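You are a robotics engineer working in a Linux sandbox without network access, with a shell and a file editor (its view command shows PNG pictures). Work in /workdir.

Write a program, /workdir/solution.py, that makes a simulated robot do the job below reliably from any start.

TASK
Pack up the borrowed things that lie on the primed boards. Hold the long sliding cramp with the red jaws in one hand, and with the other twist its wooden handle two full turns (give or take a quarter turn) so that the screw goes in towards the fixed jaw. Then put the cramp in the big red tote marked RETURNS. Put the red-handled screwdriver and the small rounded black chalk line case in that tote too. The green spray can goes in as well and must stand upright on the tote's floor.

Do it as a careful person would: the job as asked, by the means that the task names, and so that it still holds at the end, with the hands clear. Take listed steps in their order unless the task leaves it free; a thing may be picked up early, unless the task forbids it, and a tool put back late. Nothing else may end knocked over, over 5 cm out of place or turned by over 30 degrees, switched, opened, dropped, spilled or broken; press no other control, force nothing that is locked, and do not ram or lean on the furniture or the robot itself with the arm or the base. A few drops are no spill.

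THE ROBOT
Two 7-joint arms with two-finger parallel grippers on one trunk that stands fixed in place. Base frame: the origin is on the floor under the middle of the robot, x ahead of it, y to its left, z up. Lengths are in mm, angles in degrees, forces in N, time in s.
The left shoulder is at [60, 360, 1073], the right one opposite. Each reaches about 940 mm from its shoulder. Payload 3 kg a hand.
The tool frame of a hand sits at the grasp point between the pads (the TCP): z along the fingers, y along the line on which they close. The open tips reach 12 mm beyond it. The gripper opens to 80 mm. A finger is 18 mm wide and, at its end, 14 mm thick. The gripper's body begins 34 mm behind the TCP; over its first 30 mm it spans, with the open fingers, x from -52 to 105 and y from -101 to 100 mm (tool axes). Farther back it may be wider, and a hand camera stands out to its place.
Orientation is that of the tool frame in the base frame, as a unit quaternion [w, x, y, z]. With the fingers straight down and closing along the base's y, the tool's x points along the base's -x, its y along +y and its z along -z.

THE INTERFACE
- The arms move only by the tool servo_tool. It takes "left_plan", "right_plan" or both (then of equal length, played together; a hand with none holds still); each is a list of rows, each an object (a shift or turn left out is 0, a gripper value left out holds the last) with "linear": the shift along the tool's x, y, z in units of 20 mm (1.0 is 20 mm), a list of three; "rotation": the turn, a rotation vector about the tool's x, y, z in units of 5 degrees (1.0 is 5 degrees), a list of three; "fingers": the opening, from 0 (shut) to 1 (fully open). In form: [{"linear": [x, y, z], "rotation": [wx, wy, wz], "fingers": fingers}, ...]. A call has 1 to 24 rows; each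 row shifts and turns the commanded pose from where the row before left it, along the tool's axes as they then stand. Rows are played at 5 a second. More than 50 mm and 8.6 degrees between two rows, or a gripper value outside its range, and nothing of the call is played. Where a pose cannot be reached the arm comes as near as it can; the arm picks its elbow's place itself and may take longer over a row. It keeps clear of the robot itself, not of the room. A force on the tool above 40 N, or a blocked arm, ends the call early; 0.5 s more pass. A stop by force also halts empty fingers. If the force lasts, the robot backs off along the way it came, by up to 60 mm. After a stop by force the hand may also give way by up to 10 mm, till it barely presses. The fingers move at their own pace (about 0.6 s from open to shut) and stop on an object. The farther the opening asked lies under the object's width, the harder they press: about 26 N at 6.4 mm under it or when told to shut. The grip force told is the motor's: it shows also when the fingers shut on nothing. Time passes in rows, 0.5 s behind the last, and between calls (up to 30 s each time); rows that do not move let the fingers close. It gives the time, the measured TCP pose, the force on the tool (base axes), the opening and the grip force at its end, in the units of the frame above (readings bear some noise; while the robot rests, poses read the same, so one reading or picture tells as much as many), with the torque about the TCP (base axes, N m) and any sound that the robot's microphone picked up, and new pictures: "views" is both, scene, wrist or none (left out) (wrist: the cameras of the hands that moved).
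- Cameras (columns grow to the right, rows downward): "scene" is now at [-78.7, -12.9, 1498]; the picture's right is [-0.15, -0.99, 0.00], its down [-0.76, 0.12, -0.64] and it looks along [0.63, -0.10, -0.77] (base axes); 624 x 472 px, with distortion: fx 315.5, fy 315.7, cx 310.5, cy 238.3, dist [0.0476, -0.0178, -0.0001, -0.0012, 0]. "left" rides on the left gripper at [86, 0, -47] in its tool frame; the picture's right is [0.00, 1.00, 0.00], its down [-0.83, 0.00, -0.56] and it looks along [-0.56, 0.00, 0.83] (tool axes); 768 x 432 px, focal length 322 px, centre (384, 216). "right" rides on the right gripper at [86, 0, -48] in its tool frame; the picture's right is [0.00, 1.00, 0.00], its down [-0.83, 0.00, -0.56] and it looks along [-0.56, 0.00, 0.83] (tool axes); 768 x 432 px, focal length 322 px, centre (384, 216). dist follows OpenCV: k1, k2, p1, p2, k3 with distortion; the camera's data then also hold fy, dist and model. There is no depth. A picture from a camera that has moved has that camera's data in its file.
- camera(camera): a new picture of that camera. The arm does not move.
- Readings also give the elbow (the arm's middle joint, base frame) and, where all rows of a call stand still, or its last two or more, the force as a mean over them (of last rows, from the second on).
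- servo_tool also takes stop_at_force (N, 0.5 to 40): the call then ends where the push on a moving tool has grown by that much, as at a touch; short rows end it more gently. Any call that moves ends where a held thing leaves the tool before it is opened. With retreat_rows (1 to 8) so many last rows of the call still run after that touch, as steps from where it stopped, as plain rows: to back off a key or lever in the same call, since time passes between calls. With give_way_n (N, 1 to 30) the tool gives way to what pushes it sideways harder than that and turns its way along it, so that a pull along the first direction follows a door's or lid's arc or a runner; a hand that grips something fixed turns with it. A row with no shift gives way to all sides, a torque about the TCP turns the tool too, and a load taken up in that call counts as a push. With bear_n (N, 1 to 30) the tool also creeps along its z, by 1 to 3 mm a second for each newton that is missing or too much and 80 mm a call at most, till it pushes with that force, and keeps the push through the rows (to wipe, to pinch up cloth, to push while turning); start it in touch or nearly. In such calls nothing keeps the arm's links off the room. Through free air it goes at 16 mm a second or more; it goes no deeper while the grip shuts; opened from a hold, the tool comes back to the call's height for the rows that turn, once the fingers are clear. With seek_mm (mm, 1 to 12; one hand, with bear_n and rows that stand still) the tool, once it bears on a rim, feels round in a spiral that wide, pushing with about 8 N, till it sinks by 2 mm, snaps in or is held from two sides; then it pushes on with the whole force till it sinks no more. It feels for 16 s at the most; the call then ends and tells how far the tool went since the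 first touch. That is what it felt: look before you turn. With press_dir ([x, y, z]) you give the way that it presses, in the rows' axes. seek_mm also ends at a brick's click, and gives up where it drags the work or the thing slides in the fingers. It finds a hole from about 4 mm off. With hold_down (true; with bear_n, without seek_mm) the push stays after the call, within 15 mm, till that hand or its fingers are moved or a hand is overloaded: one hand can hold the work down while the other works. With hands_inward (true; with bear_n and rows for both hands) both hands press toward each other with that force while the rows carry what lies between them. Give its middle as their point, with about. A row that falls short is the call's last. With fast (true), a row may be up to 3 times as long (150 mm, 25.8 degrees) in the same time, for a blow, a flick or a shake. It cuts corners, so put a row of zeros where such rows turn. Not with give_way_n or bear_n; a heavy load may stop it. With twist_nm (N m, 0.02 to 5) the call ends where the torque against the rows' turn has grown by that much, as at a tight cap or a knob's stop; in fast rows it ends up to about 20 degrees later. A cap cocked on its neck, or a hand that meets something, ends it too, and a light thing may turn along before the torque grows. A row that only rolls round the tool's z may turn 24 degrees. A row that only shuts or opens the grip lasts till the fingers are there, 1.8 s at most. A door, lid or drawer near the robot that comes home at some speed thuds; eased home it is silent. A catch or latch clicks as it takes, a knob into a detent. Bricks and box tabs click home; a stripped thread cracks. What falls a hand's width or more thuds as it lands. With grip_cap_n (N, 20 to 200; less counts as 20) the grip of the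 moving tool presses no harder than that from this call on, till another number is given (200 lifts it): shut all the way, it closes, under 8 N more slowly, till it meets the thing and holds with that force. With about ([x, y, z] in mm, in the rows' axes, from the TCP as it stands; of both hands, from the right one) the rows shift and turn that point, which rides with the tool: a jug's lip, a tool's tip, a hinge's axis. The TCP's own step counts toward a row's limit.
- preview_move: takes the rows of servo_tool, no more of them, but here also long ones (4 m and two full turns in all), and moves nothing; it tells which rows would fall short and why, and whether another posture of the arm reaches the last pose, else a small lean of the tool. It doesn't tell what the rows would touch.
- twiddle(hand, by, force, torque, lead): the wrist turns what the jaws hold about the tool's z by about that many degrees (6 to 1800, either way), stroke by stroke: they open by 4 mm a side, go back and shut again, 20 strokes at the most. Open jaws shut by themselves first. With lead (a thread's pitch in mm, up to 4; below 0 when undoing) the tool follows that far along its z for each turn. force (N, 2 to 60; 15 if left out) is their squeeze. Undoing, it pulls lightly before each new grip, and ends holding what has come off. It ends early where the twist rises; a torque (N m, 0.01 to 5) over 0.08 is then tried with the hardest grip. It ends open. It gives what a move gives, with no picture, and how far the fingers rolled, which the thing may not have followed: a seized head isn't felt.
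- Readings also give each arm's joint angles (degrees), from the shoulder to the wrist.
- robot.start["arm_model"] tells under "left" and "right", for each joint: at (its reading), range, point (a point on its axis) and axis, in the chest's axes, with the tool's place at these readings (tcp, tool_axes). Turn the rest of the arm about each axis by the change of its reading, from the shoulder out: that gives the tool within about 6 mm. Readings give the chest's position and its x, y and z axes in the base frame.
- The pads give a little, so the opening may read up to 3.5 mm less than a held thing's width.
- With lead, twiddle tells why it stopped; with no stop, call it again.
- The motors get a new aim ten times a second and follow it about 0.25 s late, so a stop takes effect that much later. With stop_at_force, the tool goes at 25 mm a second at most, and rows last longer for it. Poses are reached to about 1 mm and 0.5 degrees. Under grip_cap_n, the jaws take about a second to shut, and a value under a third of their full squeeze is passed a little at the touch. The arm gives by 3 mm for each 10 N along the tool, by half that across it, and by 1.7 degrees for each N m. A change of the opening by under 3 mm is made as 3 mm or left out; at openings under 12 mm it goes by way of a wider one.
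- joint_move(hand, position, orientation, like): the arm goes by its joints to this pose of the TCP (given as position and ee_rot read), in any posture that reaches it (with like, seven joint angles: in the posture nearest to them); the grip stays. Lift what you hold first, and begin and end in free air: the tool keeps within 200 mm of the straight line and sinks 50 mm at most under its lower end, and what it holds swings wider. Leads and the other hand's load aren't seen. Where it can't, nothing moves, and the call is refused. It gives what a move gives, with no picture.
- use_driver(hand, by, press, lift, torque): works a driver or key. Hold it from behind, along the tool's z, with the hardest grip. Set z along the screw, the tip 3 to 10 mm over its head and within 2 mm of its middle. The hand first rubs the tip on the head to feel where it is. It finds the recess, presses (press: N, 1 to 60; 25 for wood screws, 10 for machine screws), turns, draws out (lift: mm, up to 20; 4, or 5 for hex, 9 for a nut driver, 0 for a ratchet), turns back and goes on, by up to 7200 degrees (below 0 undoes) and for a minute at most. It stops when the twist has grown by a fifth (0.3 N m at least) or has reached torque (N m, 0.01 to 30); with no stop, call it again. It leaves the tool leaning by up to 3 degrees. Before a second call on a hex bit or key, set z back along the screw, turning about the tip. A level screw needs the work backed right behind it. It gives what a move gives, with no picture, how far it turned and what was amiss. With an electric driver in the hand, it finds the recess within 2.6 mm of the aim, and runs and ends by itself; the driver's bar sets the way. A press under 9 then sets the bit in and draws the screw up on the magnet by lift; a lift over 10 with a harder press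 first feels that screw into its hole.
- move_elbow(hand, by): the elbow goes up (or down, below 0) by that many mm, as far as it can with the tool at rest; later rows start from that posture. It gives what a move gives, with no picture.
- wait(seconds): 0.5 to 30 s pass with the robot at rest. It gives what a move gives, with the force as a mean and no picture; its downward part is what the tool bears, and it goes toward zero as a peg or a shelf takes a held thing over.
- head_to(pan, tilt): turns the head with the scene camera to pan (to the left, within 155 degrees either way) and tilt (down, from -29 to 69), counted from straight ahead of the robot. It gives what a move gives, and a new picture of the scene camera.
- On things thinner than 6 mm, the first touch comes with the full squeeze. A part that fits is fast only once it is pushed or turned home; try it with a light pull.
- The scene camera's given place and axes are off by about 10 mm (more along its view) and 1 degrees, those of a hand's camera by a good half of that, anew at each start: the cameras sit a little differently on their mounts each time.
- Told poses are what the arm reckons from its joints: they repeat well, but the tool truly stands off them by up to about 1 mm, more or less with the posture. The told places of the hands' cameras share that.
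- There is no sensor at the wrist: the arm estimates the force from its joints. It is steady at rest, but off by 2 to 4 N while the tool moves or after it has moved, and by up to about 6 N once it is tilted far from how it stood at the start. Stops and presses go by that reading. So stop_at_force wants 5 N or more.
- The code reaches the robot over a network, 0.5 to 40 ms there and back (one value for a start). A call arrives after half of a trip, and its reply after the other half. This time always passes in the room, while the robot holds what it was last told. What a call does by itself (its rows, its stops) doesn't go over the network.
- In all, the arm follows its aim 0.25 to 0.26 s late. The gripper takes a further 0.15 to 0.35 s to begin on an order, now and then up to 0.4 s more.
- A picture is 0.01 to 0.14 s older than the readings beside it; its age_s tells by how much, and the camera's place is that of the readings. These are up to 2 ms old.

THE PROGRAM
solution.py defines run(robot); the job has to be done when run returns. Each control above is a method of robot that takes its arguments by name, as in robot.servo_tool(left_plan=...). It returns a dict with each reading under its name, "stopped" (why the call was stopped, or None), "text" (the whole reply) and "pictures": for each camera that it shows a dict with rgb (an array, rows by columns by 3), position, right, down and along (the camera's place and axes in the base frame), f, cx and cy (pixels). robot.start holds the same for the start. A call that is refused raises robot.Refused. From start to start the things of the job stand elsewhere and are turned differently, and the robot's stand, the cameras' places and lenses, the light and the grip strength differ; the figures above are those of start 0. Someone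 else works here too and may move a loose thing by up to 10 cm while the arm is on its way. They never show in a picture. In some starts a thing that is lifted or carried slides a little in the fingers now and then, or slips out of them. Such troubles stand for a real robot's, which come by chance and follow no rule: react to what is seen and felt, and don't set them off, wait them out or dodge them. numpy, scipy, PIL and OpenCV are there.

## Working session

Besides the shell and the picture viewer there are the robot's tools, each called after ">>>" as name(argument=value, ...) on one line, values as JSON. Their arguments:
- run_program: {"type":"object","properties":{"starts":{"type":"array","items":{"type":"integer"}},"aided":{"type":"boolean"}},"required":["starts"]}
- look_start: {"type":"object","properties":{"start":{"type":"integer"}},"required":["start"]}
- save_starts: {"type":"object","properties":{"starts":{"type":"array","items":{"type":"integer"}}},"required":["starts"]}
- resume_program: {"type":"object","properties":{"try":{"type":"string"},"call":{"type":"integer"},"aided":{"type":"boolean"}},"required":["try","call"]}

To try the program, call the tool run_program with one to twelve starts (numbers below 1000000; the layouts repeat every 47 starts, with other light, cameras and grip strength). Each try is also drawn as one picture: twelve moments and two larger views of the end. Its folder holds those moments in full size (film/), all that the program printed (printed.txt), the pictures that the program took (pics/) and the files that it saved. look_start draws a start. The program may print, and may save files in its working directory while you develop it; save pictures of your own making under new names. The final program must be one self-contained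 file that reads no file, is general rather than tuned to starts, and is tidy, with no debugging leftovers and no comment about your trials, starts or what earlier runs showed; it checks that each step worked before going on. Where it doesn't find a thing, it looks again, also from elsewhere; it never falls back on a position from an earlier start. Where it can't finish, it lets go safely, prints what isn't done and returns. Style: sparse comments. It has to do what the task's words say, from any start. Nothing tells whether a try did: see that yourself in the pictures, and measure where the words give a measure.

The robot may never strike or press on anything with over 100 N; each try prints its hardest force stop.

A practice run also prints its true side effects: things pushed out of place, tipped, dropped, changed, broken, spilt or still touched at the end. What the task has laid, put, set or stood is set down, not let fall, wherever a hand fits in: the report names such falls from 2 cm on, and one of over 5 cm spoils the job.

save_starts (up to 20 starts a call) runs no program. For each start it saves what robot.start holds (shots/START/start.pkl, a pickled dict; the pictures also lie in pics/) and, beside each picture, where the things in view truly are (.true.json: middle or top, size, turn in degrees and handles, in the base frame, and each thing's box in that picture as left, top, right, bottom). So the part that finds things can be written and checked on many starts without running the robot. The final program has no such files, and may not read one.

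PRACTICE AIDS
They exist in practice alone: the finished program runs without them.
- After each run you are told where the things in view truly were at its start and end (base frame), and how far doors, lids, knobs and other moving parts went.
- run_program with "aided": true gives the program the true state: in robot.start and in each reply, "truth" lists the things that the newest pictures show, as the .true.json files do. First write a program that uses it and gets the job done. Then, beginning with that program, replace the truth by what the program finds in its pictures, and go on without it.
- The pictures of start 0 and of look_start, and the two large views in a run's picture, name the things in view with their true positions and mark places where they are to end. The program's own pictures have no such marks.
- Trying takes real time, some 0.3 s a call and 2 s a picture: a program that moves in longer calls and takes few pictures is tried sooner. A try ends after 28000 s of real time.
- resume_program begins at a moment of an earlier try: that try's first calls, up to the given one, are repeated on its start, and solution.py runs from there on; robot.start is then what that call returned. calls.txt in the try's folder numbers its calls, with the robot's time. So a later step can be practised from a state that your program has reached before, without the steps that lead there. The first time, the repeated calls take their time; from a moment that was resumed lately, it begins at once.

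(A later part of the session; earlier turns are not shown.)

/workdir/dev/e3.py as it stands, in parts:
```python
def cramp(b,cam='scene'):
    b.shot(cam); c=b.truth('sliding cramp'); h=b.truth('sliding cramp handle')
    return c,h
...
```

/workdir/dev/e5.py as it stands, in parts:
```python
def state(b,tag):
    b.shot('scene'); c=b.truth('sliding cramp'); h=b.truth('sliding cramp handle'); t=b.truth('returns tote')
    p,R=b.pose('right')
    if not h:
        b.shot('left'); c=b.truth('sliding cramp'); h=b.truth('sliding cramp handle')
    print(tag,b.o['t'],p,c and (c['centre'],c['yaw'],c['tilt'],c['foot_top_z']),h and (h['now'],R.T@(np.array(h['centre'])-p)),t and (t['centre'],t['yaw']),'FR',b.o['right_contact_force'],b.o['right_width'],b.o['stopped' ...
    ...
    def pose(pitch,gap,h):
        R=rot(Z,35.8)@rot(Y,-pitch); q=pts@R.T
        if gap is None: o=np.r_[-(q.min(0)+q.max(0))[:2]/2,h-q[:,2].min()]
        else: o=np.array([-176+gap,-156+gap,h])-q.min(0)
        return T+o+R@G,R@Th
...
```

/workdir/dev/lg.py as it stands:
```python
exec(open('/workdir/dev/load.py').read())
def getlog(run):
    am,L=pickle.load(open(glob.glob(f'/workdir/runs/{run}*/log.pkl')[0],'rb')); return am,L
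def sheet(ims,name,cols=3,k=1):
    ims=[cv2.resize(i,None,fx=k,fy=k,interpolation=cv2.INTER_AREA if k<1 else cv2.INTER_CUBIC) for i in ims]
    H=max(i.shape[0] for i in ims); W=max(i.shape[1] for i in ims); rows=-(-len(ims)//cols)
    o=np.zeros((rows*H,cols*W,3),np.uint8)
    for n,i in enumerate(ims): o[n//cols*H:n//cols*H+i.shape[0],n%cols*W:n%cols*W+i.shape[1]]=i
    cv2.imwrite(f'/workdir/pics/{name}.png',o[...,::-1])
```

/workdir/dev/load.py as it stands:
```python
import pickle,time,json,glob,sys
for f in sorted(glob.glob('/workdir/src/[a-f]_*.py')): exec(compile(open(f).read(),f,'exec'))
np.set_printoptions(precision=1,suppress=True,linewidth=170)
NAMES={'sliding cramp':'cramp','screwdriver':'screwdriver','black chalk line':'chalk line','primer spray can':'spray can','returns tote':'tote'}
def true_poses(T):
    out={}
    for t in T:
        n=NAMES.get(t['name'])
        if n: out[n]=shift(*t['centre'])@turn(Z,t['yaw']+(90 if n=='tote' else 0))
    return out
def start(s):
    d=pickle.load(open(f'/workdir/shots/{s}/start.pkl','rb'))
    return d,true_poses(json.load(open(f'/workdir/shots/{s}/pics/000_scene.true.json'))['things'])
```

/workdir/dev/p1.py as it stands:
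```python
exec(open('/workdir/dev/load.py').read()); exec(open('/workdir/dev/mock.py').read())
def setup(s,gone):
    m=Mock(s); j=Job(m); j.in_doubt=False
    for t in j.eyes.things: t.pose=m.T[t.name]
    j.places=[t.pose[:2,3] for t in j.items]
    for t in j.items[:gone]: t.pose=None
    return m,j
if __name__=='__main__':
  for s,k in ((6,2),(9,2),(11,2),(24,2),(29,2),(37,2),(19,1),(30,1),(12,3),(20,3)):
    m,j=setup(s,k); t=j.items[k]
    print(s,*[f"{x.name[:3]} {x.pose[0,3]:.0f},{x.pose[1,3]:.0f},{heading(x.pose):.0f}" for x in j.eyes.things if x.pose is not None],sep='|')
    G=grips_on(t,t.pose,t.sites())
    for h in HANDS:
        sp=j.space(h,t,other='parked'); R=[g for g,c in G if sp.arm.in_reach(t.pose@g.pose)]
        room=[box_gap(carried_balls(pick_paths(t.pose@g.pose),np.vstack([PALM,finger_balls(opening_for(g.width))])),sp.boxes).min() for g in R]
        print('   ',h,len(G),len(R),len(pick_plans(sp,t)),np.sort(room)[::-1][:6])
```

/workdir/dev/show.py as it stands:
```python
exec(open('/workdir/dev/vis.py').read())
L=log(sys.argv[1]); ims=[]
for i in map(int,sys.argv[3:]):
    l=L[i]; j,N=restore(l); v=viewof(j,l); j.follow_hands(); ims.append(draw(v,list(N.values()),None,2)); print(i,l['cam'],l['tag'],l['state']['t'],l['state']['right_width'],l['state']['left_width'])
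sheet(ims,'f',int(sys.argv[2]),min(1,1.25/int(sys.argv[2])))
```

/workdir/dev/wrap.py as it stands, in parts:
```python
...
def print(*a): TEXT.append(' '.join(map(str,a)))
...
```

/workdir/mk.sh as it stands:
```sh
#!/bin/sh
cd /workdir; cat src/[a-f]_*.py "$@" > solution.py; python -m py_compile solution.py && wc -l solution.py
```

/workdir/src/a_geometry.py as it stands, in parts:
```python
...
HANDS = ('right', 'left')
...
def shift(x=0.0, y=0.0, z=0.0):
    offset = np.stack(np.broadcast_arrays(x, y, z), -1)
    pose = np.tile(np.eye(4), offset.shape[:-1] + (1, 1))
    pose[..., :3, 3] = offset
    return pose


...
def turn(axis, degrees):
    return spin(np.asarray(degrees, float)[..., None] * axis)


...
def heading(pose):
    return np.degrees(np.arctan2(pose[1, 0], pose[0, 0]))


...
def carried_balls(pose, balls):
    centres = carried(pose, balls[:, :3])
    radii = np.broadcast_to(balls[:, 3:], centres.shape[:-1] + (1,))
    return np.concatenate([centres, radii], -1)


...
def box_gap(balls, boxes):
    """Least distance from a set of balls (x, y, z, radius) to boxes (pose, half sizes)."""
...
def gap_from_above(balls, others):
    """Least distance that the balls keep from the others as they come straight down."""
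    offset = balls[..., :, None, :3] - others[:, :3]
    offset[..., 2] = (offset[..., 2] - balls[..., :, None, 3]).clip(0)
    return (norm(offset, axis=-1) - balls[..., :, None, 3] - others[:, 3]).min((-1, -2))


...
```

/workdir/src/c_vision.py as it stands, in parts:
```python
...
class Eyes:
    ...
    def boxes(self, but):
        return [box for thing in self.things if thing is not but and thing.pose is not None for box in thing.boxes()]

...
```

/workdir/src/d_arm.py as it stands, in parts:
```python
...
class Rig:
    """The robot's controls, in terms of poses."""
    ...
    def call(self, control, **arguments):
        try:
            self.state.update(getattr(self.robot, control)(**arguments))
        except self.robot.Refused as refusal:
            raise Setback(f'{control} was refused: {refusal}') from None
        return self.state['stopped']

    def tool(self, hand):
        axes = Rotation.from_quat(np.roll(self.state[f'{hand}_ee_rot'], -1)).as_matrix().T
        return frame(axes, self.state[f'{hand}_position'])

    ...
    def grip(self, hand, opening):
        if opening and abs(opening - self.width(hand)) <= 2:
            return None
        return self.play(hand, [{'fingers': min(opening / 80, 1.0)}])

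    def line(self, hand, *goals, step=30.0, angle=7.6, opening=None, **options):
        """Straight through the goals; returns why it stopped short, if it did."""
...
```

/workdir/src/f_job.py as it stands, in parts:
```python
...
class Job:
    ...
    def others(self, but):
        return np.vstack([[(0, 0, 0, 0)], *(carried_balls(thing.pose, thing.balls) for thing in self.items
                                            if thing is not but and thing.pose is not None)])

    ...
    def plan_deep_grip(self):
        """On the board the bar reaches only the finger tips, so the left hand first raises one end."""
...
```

```bash
cd /workdir; for s in 111 99; do echo == $s; cut -c1-140 runs/022_start$s/log.txt | head -48; done
```

```text
== 111
32 survey [0 0 -0] [-0 1 -2] [0 1 -1] [1 0 -1] [1 1 -1]
32 pick right cramp 3.7 [-0.3 0.4 -0.9]
   #9 cramp s0.4 m0.65 d[1 -0 0 0 0 -0] e[1 -0 -2]
   #10 cramp s0.2 m0.61 d[1 0 0 0 -0 -1] e[1 -1 -2]
73 twist
   #13 cramp s1.6 m0.61 d[-3 -1 -7 2 -2 0] e[1 0 -0]t21
136 servo_tool stopped in row 11 (right hand): the held thing left the tool; the commanded pose is now the measured
Setback: a stroke at the handle went amiss.
152 survey [2 0 -0] [1 1 -0]t23 [2 0 -1] [2 1 -0]
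152 twist
Setback: the cramp slipped out of the fingers.
305 survey [1 -0 0] NONE [1 1 -0]t23 [2 1 -0] [1 1 0]
305 pick left screwdriver 1.7 [0.0 0.0 -1.0]
   #38 screw s1.0 m0.79 d[0 0 0 -0 0 0] e[1 1 -0]t23
   #39 screw s0.9 m0.83 d[-0 -0 0 0 0 0] e[1 1 -0]t23
351 put left 5.7 [473 148 825]
   #41 tote UNSEEN s0.0 m0.00 d[0 0 0 -0 0 0] e[1 -0 0]
   #41 screw s1.1 m0.90 d[-0 -0 1 -0 -0 -0] e[1 1 2]t23
   touch [473 148 825]
   #42 screw s1.0 m0.89 d[-0 -0 -1 0 0 -0] e[1 0 -0]t23
380 pick right screwdriver 1.9 [0.1 -0.2 -1.0]
   #44 screw s1.0 m0.74 d[-0 2 0 0 -0 -0] e[-1 -1 0]t23
   #45 screw s0.8 m0.80 d[-0 0 0 -0 -0 0] e[-1 -1 0]t23
400 put right 6.9 [704 -148 831]
   #47 screw s0.7 m0.92 d[1 -1 2 -0 -2 1] e[0 1 4]t23
   touch [705 -148 833]
   #48 screw s1.0 m0.87 d[-0 0 -2 -0 -1 -0] e[1 -1 1]t23
438 pick left chalk line 1.5 [0.2 -0.1 -1.0]
   #50 chalk s1.0 m0.99 d[-2 0 -0 -0 0 0] e[0 2 -0]
   #51 chalk s1.0 m0.84 d[-1 0 -0 0 0 -0] e[-0 2 -0]
459 put left 5.6 [470 200 830]
   #53 tote UNSEEN s0.0 m0.00 d[0 0 0 0 0 0] e[1 1 0]
   #53 chalk s1.1 m0.94 d[1 -1 1 -0 1 -0] e[1 0 0]
   touch [470 198 832]
   #54 chalk s1.0 m1.00 d[-3 -0 -4 0 6 0] e[3 -1 -2]
489 pick right chalk line 2.0 [-0.0 0.0 -1.0]
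   #56 chalk s1.0 m0.92 d[4 3 2 -0 -2 0] e[-2 -1 -0]
   #57 chalk s1.0 m0.99 d[0 0 0 -0 -2 -0] e[-2 -1 -0]
509 put right 6.7 [775 -90 832]
   #59 chalk s1.3 m0.96 d[-2 0 -1 -0 0 -0] e[-0 1 -1]t1
   touch [777 -88 833]
   #60 chalk s1.0 m0.90 d[7 1 -8 5 -1 1] e[0 5 -8]
542 pick left spray can 1.7 [0.1 0.6 -0.8]
   #62 spray s1.0 m1.00 d[-1 -0 0 0 -0 0] e[0 1 0]
   #63 spray s1.0 m1.00 d[0 -0 1 -0 0 0] e[1 1 1]
559 servo_tool stopped in row 5 (left hand): the held thing left the tool; the commanded pose is now the measured o
Setback: the spray can slipped out of the fingers.
594 survey [1 1 0] [-27 -137 -2]t180 [1 2 0]
== 99
31 survey [-0 1 1] [0 1 2]t2 [-0 1 1]t23 [-0 1 1] [-0 0 1]
31 pick left cramp 1.5 [0.0 0.0 -1.0]
   #9 cramp s0.6 m0.69 d[1 -1 -1 -0 0 -0] e[-0 0 1]t2
   #10 cramp s0.4 m0.71 d[1 1 -0 -0 -0 0] e[0 -1 1]t2
67 pick right cramp 3.7 [-0.0 0.2 -1.0]
   #12 cramp s0.3 m0.70 d[-2 1 0 0 0 -0] e[1 2 3]t2
   #13 cramp s0.3 m0.70 d[-0 -0 0 -0 0 -0] e[1 2 3]t2
96 twist
   #16 cramp s1.6 m0.64 d[0 2 -3 0 -0 1] e[-1 -2 -1]t49
   #19 cramp s1.6 m0.62 d[0 0 -1 0 1 0] e[-0 -2 -0]t48
   turned 720 729.6 grip [-37 29 -2]
196 lay_cramp
   #21 cramp s0.8 m0.78 d[-1 -0 1 1 0 -0] e[2 -0 1]t30
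   touch [707 -215 861]
   #22 cramp s0.5 m0.75 d[-2 -1 -1 -0 -1 -0] e[3 1 -2]t12
242 pick right screwdriver 1.3 [-0.0 -0.0 -1.0]
   #24 screw s0.6 m0.78 d[0 -0 -0 -0 -0 0] e[-0 1 1]t23
   #25 screw s1.0 m0.71 d[-0 0 -0 -0 -0 0] e[-0 1 1]t23
272 put right 5.0 [781 -240 830]
   #27 screw s1.6 m0.68 d[-2 0 0 -0 -0 -0] e[0 -1 1]t22
   touch [780 -241 830]
   #28 screw s0.6 m0.86 d[-1 -0 -1 -0 0 0] e[1 -0 1]t23
314 pick left chalk line 0.2 [0.6 0.2 -0.8]
Setback: the chalk line is no longer where it was.
364 survey [-1 2 1] [-1 1 1] [-0 1 0]
364 make_room
Setback: the chalk line is out of reach.
395 survey [1 2 0] [-1 0 1] [-1 0 0]
395 make_room
Setback: the chalk line is out of reach.
425 survey [1 3 0] [-0 0 1] [-1 0 0]
425 make_room
Setback: the chalk line is out of reach.
457 survey [1 2 0] [-1 0 1] [-0 0 0]
457 make_room
Setback: the chalk line is out of reach.
490 survey [1 2 0] [-1 0 1] [-1 1 1]
490 make_room
Setback: the chalk line is out of reach.
523 survey [1 2 0] [-1 0 1] [-0 1 0]
523 pick left spray can 1.3 [0.7 0.2 -0.6]
   #62 spray s1.0 m0.66 d[-0 -1 0 0 -0 -0] e[-1 -0 0]
   #63 spray s1.0 m0.90 d[-1 -0 1 -0 -0 -0] e[-1 -0 1]
547 put left 5.6 [668 -145 979]
   #65 spray s0.6 m1.00 d[0 0 1 -0 0 -0] e[-1 0 1]
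   touch [665 -149 980]
   #66 spray s1.0 m1.00 d[-0 -0 5 0 0 -0] e[-1 -0 6]
Not done: the chalk line is not packed as asked.
```

```bash
cd /workdir; for s in 84 47 95 103 107; do echo == $s; grep -B4 "^Setb" runs/022_start$s/log.txt | cut -c1-140; done; grep -h "end;" runs/022*/log.txt | tr '\n' ' '; grep -h "posture\|refused" runs/022*/log.txt
```

```text
== 84
   #42 chalk s1.0 m1.00 d[0 1 -0 -0 -0 -0] e[2 0 -0]
   #43 chalk s1.0 m1.00 d[0 -0 0 -0 0 0] e[2 0 -0]
396 put left 4.7 [690 171 833]
402 joint_move stopped (left hand): the held thing left the tool; the commanded pose is now the measured one
Setback: the chalk line slipped out of the fingers.
--
   #50 chalk s1.0 m1.00 d[0 1 0 -0 0 0] e[1 0 -0]
   #51 chalk s1.0 m1.00 d[1 -0 0 -0 0 0] e[2 1 0]
465 put left 4.6 [695 174 830]
473 joint_move stopped (left hand): the held thing left the tool; the commanded pose is now the measured one
Setback: the chalk line slipped out of the fingers.
--
   #70 chalk s1.0 m0.91 d[-1 -2 0 -0 -1 1] e[-1 -1 -2]
   #71 chalk s1.0 m0.71 d[0 -0 1 -0 0 1] e[-1 -1 -1]
616 put left 2.6 [615 -110 835]
620 joint_move stopped (left hand): the held thing left the tool; the commanded pose is now the measured one
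Setback: the chalk line slipped out of the fingers.
--
   #93 tote UNSEEN s0.0 m0.00 d[0 0 -0 -0 -0 -0] e[-0 1 2]
   #93 spray s1.5 m0.83 d[1 1 0 -0 0 -0] e[-1 -1 2]
   touch [583 -93 979]
   #94 spray UNSEEN s0.0 m0.00 d[0 0 0 0 -0 0] e[-1 0 2]
Setback: the spray can is not seen standing.
== 47
34 pick right cramp 3.7 [0.2 -0.0 -1.0]
   #9 cramp s0.5 m0.81 d[-1 1 0 -0 0 0] e[1 -1 -1]
   #10 cramp s0.5 m0.73 d[0 -0 0 -0 0 0] e[0 -0 -1]
82 servo_tool stopped in row 5 (right hand): the held thing left the tool; the commanded pose is now the measured 
Setback: the cramp slipped out of the fingers.
--
115 pick right cramp 3.7 [0.2 -0.0 -1.0]
   #17 cramp s0.5 m0.83 d[-1 0 -0 0 -0 0] e[0 -1 -1]
   #18 cramp s0.4 m0.82 d[0 -0 -0 0 0 0] e[0 -1 -1]
152 servo_tool stopped in row 5 (right hand): the held thing left the tool; the commanded pose is now the measured 
Setback: the cramp slipped out of the fingers.
--
   #58 tote UNSEEN s0.0 m0.00 d[0 -0 -0 -0 0 0] e[2 -2 0]
   #58 spray s1.5 m0.81 d[-2 -1 1 1 1 -0] e[-1 -0 0]
   touch [576 -146 979]
   #59 spray UNSEEN s0.0 m0.00 d[0 -0 0 0 0 -0] e[-3 -1 1]
Setback: the spray can is not seen standing.
== 95
   #45 tote UNSEEN s0.0 m0.00 d[-0 0 0 0 0 -0] e[-1 1 0]
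   #45 spray s1.9 m0.79 d[3 -0 -22 -0 -3 1] e[2 -2 1]t5
   touch [616 -172 1003]
   #46 spray UNSEEN s0.0 m0.00 d[0 0 0 -0 -0 0] e[4 -4 2]
Setback: the spray can is not seen standing.
== 103
   #27 screw s1.6 m0.67 d[-0 -0 -2 0 1 -0] e[-0 -1 -1]t23
   touch [790 -244 829]
   #28 screw s0.7 m0.91 d[0 0 -2 -0 -1 0] e[0 0 -2]t23
311 pick left chalk line 0.6 [0.3 0.0 -1.0]
Setback: the chalk line is no longer where it was.
--
   #58 tote UNSEEN s0.0 m0.11 d[-0 0 0 0 0 -0] e[1 -0 0]
   #58 spray s1.5 m0.77 d[-1 -1 -0 -1 1 -1] e[-2 -1 0]t1
   touch [598 -135 978]
   #59 spray UNSEEN s0.0 m0.00 d[-0 0 0 0 -0 -0] e[-3 -1 1]
Setback: the spray can is not seen standing.
== 107
   #39 tote UNSEEN s0.0 m0.00 d[-0 0 0 0 0 0] e[0 -0 2]
   #39 spray s1.0 m0.68 d[-1 0 1 -1 -1 -0] e[-1 -1 3]
   touch [761 -194 981]
   #40 spray UNSEEN s0.0 m0.00 d[-0 -0 0 0 -0 0] e[0 -4 3]
Setback: the spray can is not seen standing.
597 end; real 2044 cpu 140 445 end; real 1576 cpu 88 733 end; real 2784 cpu 214 578 end; real 1953 cpu 130 622 end; real 2101 cpu 158 465 end; real 1587 cpu 100 374 end; real 1263 cpu 84 559 end; real 1901 cpu 139 857 end; real 2780 cpu 185 492 end; real 1735 cpu 110 479 end; real 1581 cpu 128 578 end; real 1845 cpu 119 698 joint_move was refused: it found no way there; nothing moved
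```

```bash
cd /workdir; tail -22 runs/022_start111/log.txt | cut -c1-140; grep -n "" runs/022_start111/calls.txt | sed -n '28,80p' | cut -c1-110 | awk 'NR%1==0' | head -60; export OMP_NUM_THREADS=1; python dev/show.py 022_start111 3 11 12 13 14 15 16
```

```text
   #62 spray s1.0 m1.00 d[-1 -0 0 0 -0 0] e[0 1 0]
   #63 spray s1.0 m1.00 d[0 -0 1 -0 0 0] e[1 1 1]
559 servo_tool stopped in row 5 (left hand): the held thing left the tool; the commanded pose is now the measured o
Setback: the spray can slipped out of the fingers.
594 survey [1 1 0] [-27 -137 -2]t180 [1 2 0]
594 pick left spray can 1.7 [0.0 0.6 -0.8]
   #70 spray s1.0 m0.99 d[-1 -1 0 0 -0 0] e[0 1 1]
   #71 spray s1.0 m0.99 d[0 0 1 -0 0 -0] e[1 1 1]
629 servo_tool stopped in row 5 (left hand): the held thing left the tool; the commanded pose is now the measured o
Setback: the spray can slipped out of the fingers.
664 survey [1 0 -0] NONE [2 1 -0]
664 pick left spray can 1.7 [-0.2 -0.5 -0.8]
   #78 spray s1.0 m1.00 d[-1 -0 0 -0 -0 0] e[2 1 0]
   #79 spray s1.0 m1.00 d[0 0 1 0 -0 0] e[2 1 1]
698 put left 6.2 [688 -223 977]
698 joint_move was refused: it found no way there; nothing moved
   #81 spray s1.0 m0.70 d[-1 -0 0 1 0 0] e[-1 1 1]
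   touch [689 -220 978]
   #82 spray s1.0 m1.00 d[-1 -1 3 2 2 0] e[-2 0 5]
Not done: the handle has been turned by only 527 degrees.
Not done: the cramp is not packed as asked.
733 end; real 2784 cpu 214
28:28 65.5 s servo_tool
29:29 68.5 s servo_tool
30:30 69.8 s servo_tool
31:31 71.3 s servo_tool
32:32 72.8 s servo_tool
33:33 75.9 s joint_move
34:34 78.0 s joint_move
35:35 80.6 s joint_move
36:36 81.9 s servo_tool
37:37 81.9 s camera
38:38 84.9 s servo_tool
39:39 84.9 s camera
40:40 84.9 s camera
41:41 90.5 s servo_tool
42:42 92.1 s servo_tool
43:43 95.1 s servo_tool
44:44 96.0 s servo_tool
45:45 99.7 s servo_tool
46:46 100.8 s servo_tool
47:47 103.7 s servo_tool
48:48 104.8 s servo_tool
49:49 107.7 s servo_tool
50:50 108.8 s servo_tool
51:51 111.7 s servo_tool
52:52 112.8 s servo_tool
53:53 115.7 s servo_tool
54:54 116.8 s servo_tool
55:55 119.7 s servo_tool
56:56 120.8 s servo_tool
57:57 123.7 s servo_tool
58:58 124.8 s servo_tool
59:59 127.7 s servo_tool
60:60 128.8 s servo_tool
61:61 131.7 s servo_tool
62:62 133.0 s servo_tool
63:63 135.9 s servo_tool
64:64 137.0 s servo_tool
65:65 138.1 s servo_tool
66:66 138.1 s camera
67:67 139.7 s joint_move
68:68 141.2 s joint_move
69:69 141.2 s camera
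70:70 144.0 s joint_move
71:71 146.5 s joint_move
72:72 146.5 s camera
73:73 149.5 s joint_move
74:74 151.7 s joint_move
75:75 151.7 s camera
76:76 159.2 s joint_move
77:77 161.0 s joint_move
78:78 162.6 s joint_move
79:79 164.1 s servo_tool
80:80 164.1 s camera
11 left measure_cramp 81.9 17.8 80.0
12 left measure_cramp 84.9 17.8 80.0
13 right measure_cramp 84.9 17.8 80.0
14 right survey 138.1 0.0 79.8
15 left survey 141.2 0.0 79.8
16 left survey 146.5 0.0 79.8
```

View /workdir/pics/f.png

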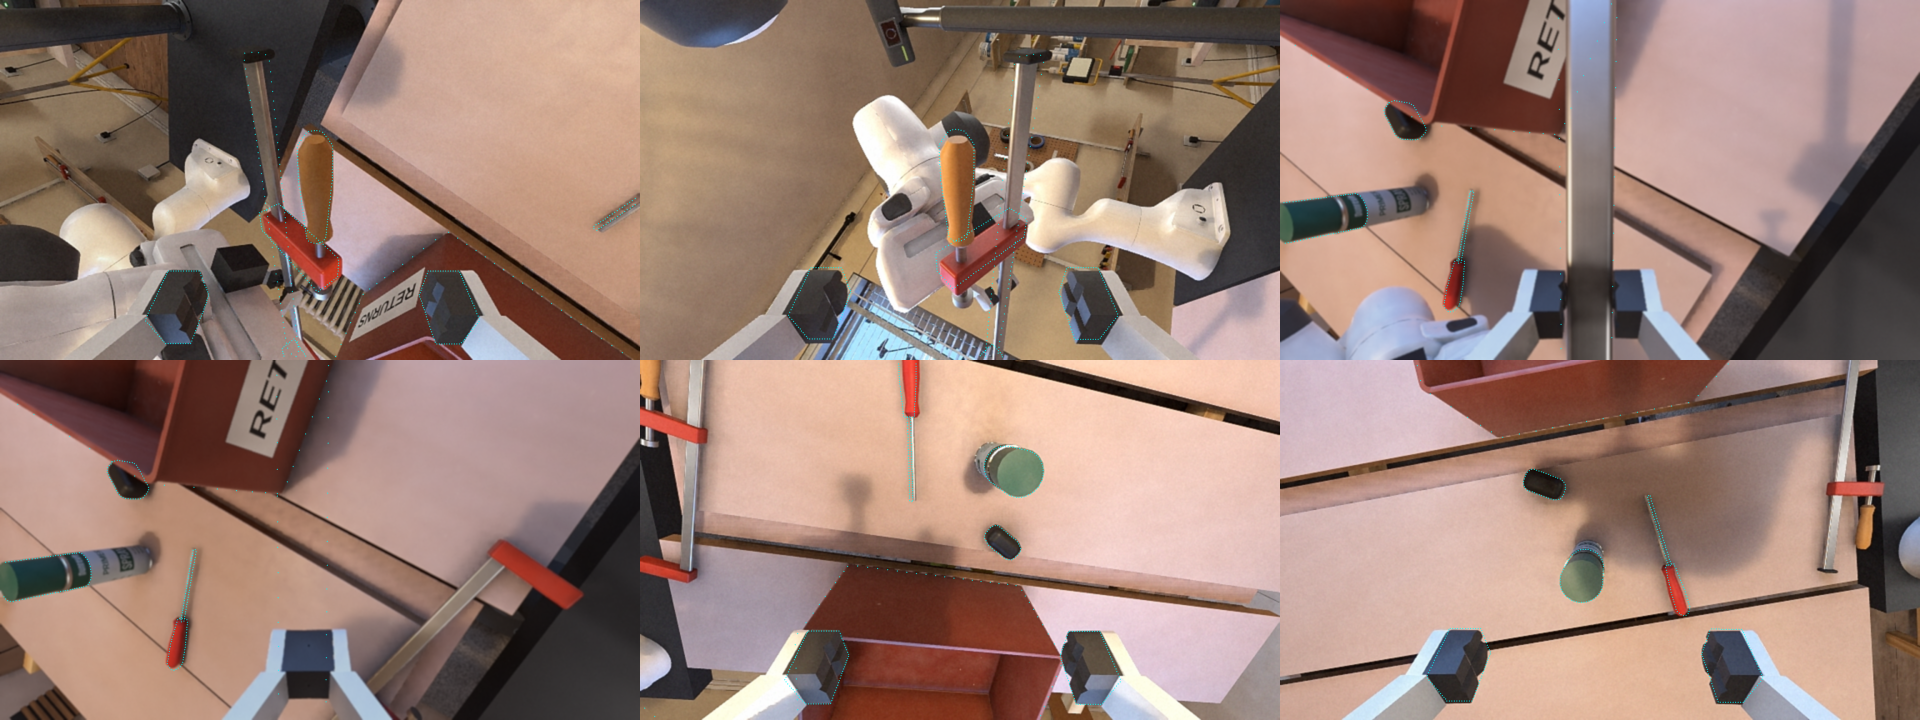

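```bash
cd /workdir; cat > dev/x6.py <<'E'

def run(robot):
    rig=Rig.__new__(Rig); rig.robot,rig.state=robot,dict(robot.start); home=rig.tool('left'); pics=[]
    def show(tag):
        s=rig.state; T=s.get('truth') or []; T=T['things'] if isinstance(T,dict) else T
        print(tag,round(s['t']),*[f"{h[0]} w{s[h+'_width']:.1f} F{np.round(s[h+'_contact_force']).astype(int)} T{np.round(s[h+'_ft_torque'],2)}" for h in HANDS],
              [(t.get('now'),t.get('tilt')) for t in T if 'cramp' in t['name']],(s['stopped'] or '')[:40])
    for k in range(8):
        rig.grip('left',0); show('shut'); start=rig.tool('left')
        stopped=rig.line('left',start@turn(X,-90)); show('turned')
        rig.call('camera',camera='right'); pics.append(rig.state['pictures']['right']['rgb'])
        if stopped:
            rig.call('camera',camera='scene'); rig.call('camera',camera='left'); rig.call('wait',seconds=2); show('held'); rig.call('camera',camera='scene'); break
        rig.grip('left',40); rig.line('left',home); rig.call('camera',camera='left'); show('back')
E
./mk.sh dev/x6.py
```

```text
1563 solution.py
```

>>> resume_program(try="022_start111", call=41, aided=true)

```text
start 111: the program ran to its end; ended at 155 s after 47 calls; force stops 0; side effects: none; picture: runs/023_start111/film.png
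truly, at the start (base frame, mm): sliding cramp middle [418.0, 211.0, 823.0], turned -54.0 degrees; sliding cramp handle middle [471.0, 89.0, 823.0], turned to 0.0 degrees (shut 0.0, open 2880.0); returns tote middle [730.0, -160.0, 912.0], turned -90.0 degrees; screwdriver middle [642.0, 261.0, 825.0], turned -81.0 degrees; black chalk line middle [836.0, 97.0, 834.0], turned 150.0 degrees; primer spray can middle [785.0, 237.0, 902.0], turned -34.0 degrees; tote top [730.0, -160.0, 816.0], turned -90.0 degrees
truly, at the end (base frame, mm): sliding cramp middle [413.0, 76.0, 854.0], turned 104.0 degrees; sliding cramp handle middle [383.0, 199.0, 882.0], turned to 541.6 degrees (shut 0.0, open 2880.0); returns tote middle [732.0, -160.0, 912.0], turned -90.0 degrees; screwdriver middle [646.0, 262.0, 824.0], turned -81.0 degrees; black chalk line middle [836.0, 97.0, 834.0], turned 150.0 degrees; primer spray can middle [785.0, 237.0, 902.0], turned -34.0 degrees; sliding cramp pad middle [403.0, 118.0, 882.0], slid to 3.0 (shut 0.0, open 16.0); sliding cramp jaw middle [399.0, 134.0, 854.0], slid to 1.0 (shut 0.0, open 205.0)
truly, parts that move: sliding cramp handle turns from 0 (shut) to 2880 (open) degrees: 0 at the start, 0 to 550.2 on the way, 541.6 at the end; sliding cramp jaw slides from 0 (shut) to 205 (open) mm: 0 at the start, 0 to 1 on the way, 1 at the end; sliding cramp pad slides from 0 (shut) to 16 (open) mm: 0 at the start, 0 to 3.1 on the way, 3 at the end
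15 0.1  0.33] l w20.0 F[ 0 -5 -2] T[ 0.43 -0.01 -0.07] [(None, 20), (274.1, None), (0.2, None), (1.5, None)] 
back 116 r w17.9 F[ 1  0 -6] T[0.03 0.42 0.1 ] l w40.0 F[ -2 -14  -7] T[-0.79  0.34 -1.17] [(None, 20), (274.1, None), (0.2, None), (1.5, None)] 
shut 117 r w17.9 F[ 0 -1 -4] T[0.16 0.41 0.17] l w20.0 F[ -2 -14  -7] T[-0.84  0.45 -1.19] [(None, 21), (274.1, None), (0.2, None), (1.5, None)] 
turned 120 r w17.9 F[-1  2 -6] T[-0.01  0.27  0.  ] l w19.8 F[ 2 -4 -2] T[0.43 0.19 0.02] [(None, 20), (365.8, None), (0.1, None), (2.0, None)] 
back 124 r w17.9 F[ 0  1 -6] T[-0.09  0.29  0.03] l w39.8 F[ -1 -14  -8] T[-0.7   0.42 -1.04] [(None, 20), (365.9, None), (0.1, None), (2.0, None)] 
shut 125 r w17.9 F[-1  0 -5] T[0.04 0.29 0.05] l w20.0 F[ -2 -14  -8] T[-0.62  0.48 -1.02] [(None, 20), (366.0, None), (0.1, None), (2.0, None)] 
turned 128 r w17.8 F[ 0 -1 -4] T[0.12 0.55 0.2 ] l w19.8 F[ 2 -3 -2] T[0.34 0.18 0.08] [(None, 20), (457.4, None), (0.1, None), (2.5, None)] 
back 132 r w17.8 F[-1  1 -5] T[-0.04  0.38  0.17] l w39.8 F[ -2 -13  -7] T[-0.62  0.54 -0.98] [(None, 20), (457.5, None), (0.1, None), (2.5, None)] 
shut 133 r w17.8 F[-1  1 -7] T[-0.12  0.29  0.18] l w19.8 F[ -2 -13  -7] T[-0.7   0.55 -1.01] [(None, 20), (457.6, None), (0.1, None), (2.5, None)] 
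turned 136 r w17.8 F[-2  3 -4] T[-0.09  0.31  0.03] l w19.7 F[ 0 -5 -2] T[ 0.51  0.   -0.03] [(None, 20), (550.1, None), (-0.0, None), (3.1, None)] 
back 140 r w16.3 F[-13  -7   5] T[ 0.11 -0.18  0.14] l w39.7 F[  0 -14  -8] T[-0.86  0.37 -1.09] [(None, 15), (550.2, None), (0.0, None), (3.1, None)] 
shut 141 r w0.0 F[-1  0 -1] T[-0.05  0.01  0.09] l w0.0 F[ -1 -12 -11] T[-0.75  0.39 -0.84] [(None, 71), (541.6, None), (3.0, None), (1.0, None)] stopped in row 1 (right hand): the held 
turned 144 r w0.0 F[0 1 1] T[-0.04  0.26  0.05] l w40.3 F[ 2 -3 -1] T[ 0.21  0.14 -0.26] [(None, 90), (541.6, None), (3.0, None), (1.0, None)] 
back 147 r w0.0 F[-1  2  2] T[-0.13  0.22 -0.01] l w40.3 F[  0 -12  -7] T[-0.7   0.39 -0.96] [(None, 90), (541.6, None), (3.0, None), (1.0, None)] 
shut 148 r w0.0 F[-1  2  2] T[-0.13  0.23 -0.01] l w0.0 F[  0 -12  -8] T[-0.67  0.35 -1.02] [(None, 90), (541.6, None), (3.0, None), (1.0, None)] 
turned 151 r w0.0 F[0 1 1] T[-0.03  0.24  0.09] l w0.0 F[ 1 -4 -2] T[ 0.36  0.22 -0.13] [(None, 90), (541.6, None), (3.0, None), (1.0, None)] 
back 155 r w0.0 F[-1  1  0] T[-0.03  0.12  0.03] l w40.0 F[ -1 -13  -8] T[-0.78  0.48 -0.94] [(None, 90), (541.6, None), (3.0, None), (1.0, None)]
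```

```bash
cd /workdir; head -11 runs/023_start111/printed.txt | cut -c1-130; ls runs/023_start111/pics | grep png | tr '\n' ' '; cat > /tmp/g.py <<'E'
exec(open('/workdir/dev/lg.py').read())
F=sorted(glob.glob('/workdir/runs/023_start111/pics/*right.png')); G=sorted(glob.glob('/workdir/runs/023_start111/pics/*left.png'))
F=F[-8:]; G=G[-8:]
sheet([cv2.imread(f)[...,::-1] for f in (F[0],F[3],F[5],G[0],G[4],G[5])],'f',3,.8)
E
python /tmp/g.py
```

```text
shut 92 r w17.9 F[-1 -2 -5] T[0.18 0.3  0.17] l w20.3 F[  0 -12  -8] T[-0.83  0.43 -1.04] [(None, 21), (0.2, None), (0.2, None), (
turned 95 r w17.9 F[-4  0 -5] T[0.08 0.05 0.25] l w20.2 F[ 0 -3 -3] T[ 0.24  0.01 -0.16] [(None, 20), (92.6, None), (0.3, None), (
back 100 r w17.9 F[-2  1 -6] T[0.01 0.14 0.12] l w40.2 F[ -1 -13  -7] T[-0.72  0.47 -0.96] [(None, 20), (92.7, None), (0.3, None),
shut 101 r w17.9 F[-2  1 -6] T[0.01 0.14 0.11] l w20.2 F[ -1 -13  -6] T[-0.71  0.37 -0.95] [(None, 20), (92.7, None), (0.3, None),
turned 104 r w17.9 F[-2  0 -6] T[0.29 0.1  0.13] l w20.2 F[ 1 -4 -2] T[0.27 0.07 0.06] [(None, 20), (183.0, None), (0.2, None), (1
back 108 r w17.9 F[-2 -1 -3] T[0.27 0.26 0.2 ] l w40.2 F[  0 -14  -8] T[-0.71  0.49 -1.2 ] [(None, 20), (183.1, None), (0.2, None)
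shut 109 r w17.9 F[-1 -1 -4] T[0.26 0.3  0.23] l w20.2 F[  0 -13  -8] T[-0.58  0.46 -1.15] [(None, 20), (183.1, None), (0.3, None)
turned 112 r w17.9 F[-4  1 -5] T[0.15 0.1  0.33] l w20.0 F[ 0 -5 -2] T[ 0.43 -0.01 -0.07] [(None, 20), (274.1, None), (0.2, None),
back 116 r w17.9 F[ 1  0 -6] T[0.03 0.42 0.1 ] l w40.0 F[ -2 -14  -7] T[-0.79  0.34 -1.17] [(None, 20), (274.1, None), (0.2, None)
shut 117 r w17.9 F[ 0 -1 -4] T[0.16 0.41 0.17] l w20.0 F[ -2 -14  -7] T[-0.84  0.45 -1.19] [(None, 21), (274.1, None), (0.2, None)
turned 120 r w17.9 F[-1  2 -6] T[-0.01  0.27  0.  ] l w19.8 F[ 2 -4 -2] T[0.43 0.19 0.02] [(None, 20), (365.8, None), (0.1, None),
056_right.png 060_left.png 064_right.png 067_left.png 071_right.png 074_left.png 078_right.png 081_left.png 085_right.png 088_left.png 092_right.png 095_left.png 099_right.png 101_left.png 104_right.png 108_left.png 
```

View /workdir/pics/f.png

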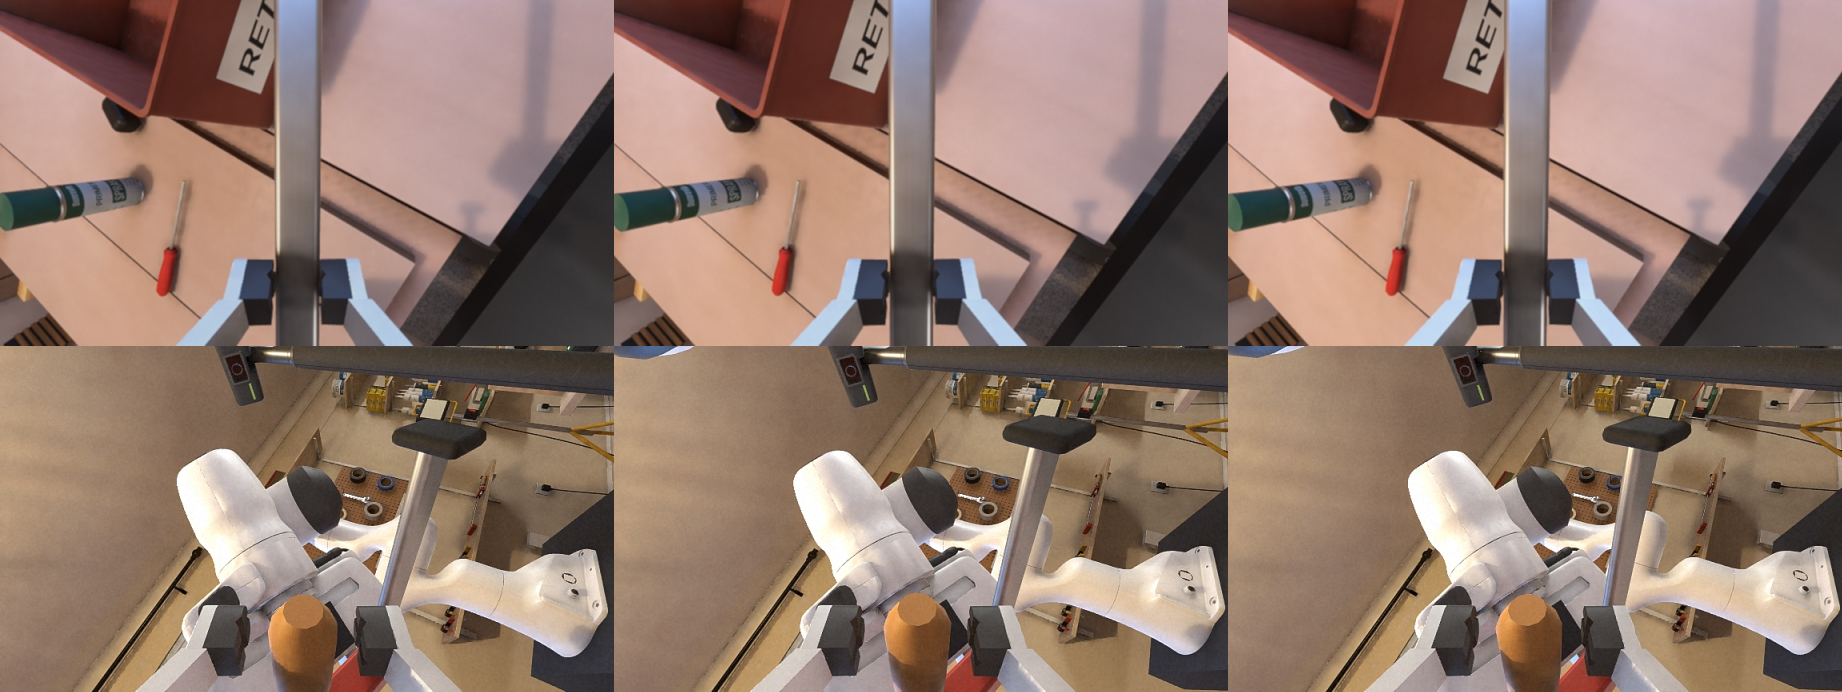

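```bash
cd /workdir; export OMP_NUM_THREADS=1 OPENBLAS_NUM_THREADS=1; cat > dev/p8.py <<'E'
exec(open('/workdir/dev/p1.py').read().split("if __name__")[0])
for s in map(int,sys.argv[1:]):
    m,j=setup(s,0); P=j.cramp.pose.copy(); t0=time.time(); r=j.plan_deep_grip()
    print(s,j.tote.pose[:2,3],P[:2,3],round(heading(P)),'now',bool(r),round(time.time()-t0),'s')
    for x,y in ((P[0,3],P[1,3]),(P[0,3]+50,P[1,3]-60)):
        out=[]
        for a in range(-180,180,30):
            j.cramp.pose=shift(x,y,P[2,3])@turn(Z,a)
            if gap_from_above(carried_balls(j.cramp.pose,j.cramp.balls),j.others(j.cramp))<10 or box_gap(carried_balls(j.cramp.pose,j.cramp.balls),j.tote.boxes())<10: out.append(f'{a}:x'); continue
            r=j.plan_deep_grip(); out.append(f"{a}:"+(f'{r[0].merit+r[2].merit:.1f}' if r else '-'))
        print('   ',round(x),round(y),*out,flush=True)
E
python dev/p8.py 0 11 15 40 > /tmp/a.txt & python dev/p8.py 17 35 44 > /tmp/b.txt; wait; cat /tmp/a.txt /tmp/b.txt
```

```text
0 [ 680. -210.] [400. 233.] 172 now False 6 s
    400 233 -180:- -150:5.2 -120:5.2 -90:5.2 -60:- -30:- 0:- 30:5.2 60:5.4 90:5.1 120:- 150:-
    450 173 -180:x -150:x -120:5.3 -90:5.2 -60:4.5 -30:- 0:x 30:5.1 60:5.4 90:5.2 120:- 150:-
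11 [ 680. -310.] [365.  67.] 120 now False 3 s
    365 67 -180:5.1 -150:5.3 -120:5.2 -90:5.0 -60:- -30:- 0:5.5 30:5.4 60:5.3 90:4.4 120:- 150:3.9
    415 7 -180:4.9 -150:5.3 -120:5.3 -90:5.2 -60:x -30:4.9 0:5.1 30:5.4 60:5.3 90:5.0 120:x 150:4.7
15 [ 680. -160.] [400. 221.] -90 now False 4 s
    400 221 -180:x -150:x -120:x -90:- -60:- -30:x 0:x 30:x 60:x 90:5.1 120:- 150:-
    450 161 -180:x -150:x -120:x -90:x -60:x -30:x 0:x 30:x 60:x 90:x 120:x 150:x
40 [ 730. -210.] [450. 171.] -90 now False 5 s
    450 171 -180:x -150:x -120:- -90:4.9 -60:x -30:x 0:x 30:x 60:5.3 90:5.1 120:4.2 150:x
    500 111 -180:x -150:x -120:x -90:x -60:x -30:x 0:x 30:x 60:x 90:x 120:x 150:4.1
17 [ 730. -160.] [418. 211.] -54 now False 4 s
    418 211 -180:- -150:x -120:- -90:4.7 -60:- -30:- 0:- 30:- 60:5.3 90:5.1 120:- 150:-
    468 151 -180:x -150:x -120:- -90:5.0 -60:x -30:- 0:x 30:x 60:5.4 90:5.2 120:x 150:-
35 [ 680. -210.] [449. 164.] -58 now True 2 s
    449 164 -180:x -150:4.5 -120:5.3 -90:x -60:5.0 -30:x 0:x 30:5.4 60:5.4 90:5.2 120:4.1 150:x
    499 104 -180:x -150:x -120:4.5 -90:x -60:x -30:x 0:x 30:x 60:5.4 90:x 120:x 150:4.1
44 [ 730. -260.] [377. 129.] -64 now False 5 s
    377 129 -180:x -150:x -120:4.5 -90:4.0 -60:- -30:- 0:x 30:x 60:5.2 90:4.6 120:- 150:-
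    427 69 -180:x -150:x -120:x -90:4.8 -60:x -30:- 0:x 30:x 60:4.9 90:4.8 120:x 150:4.5
```

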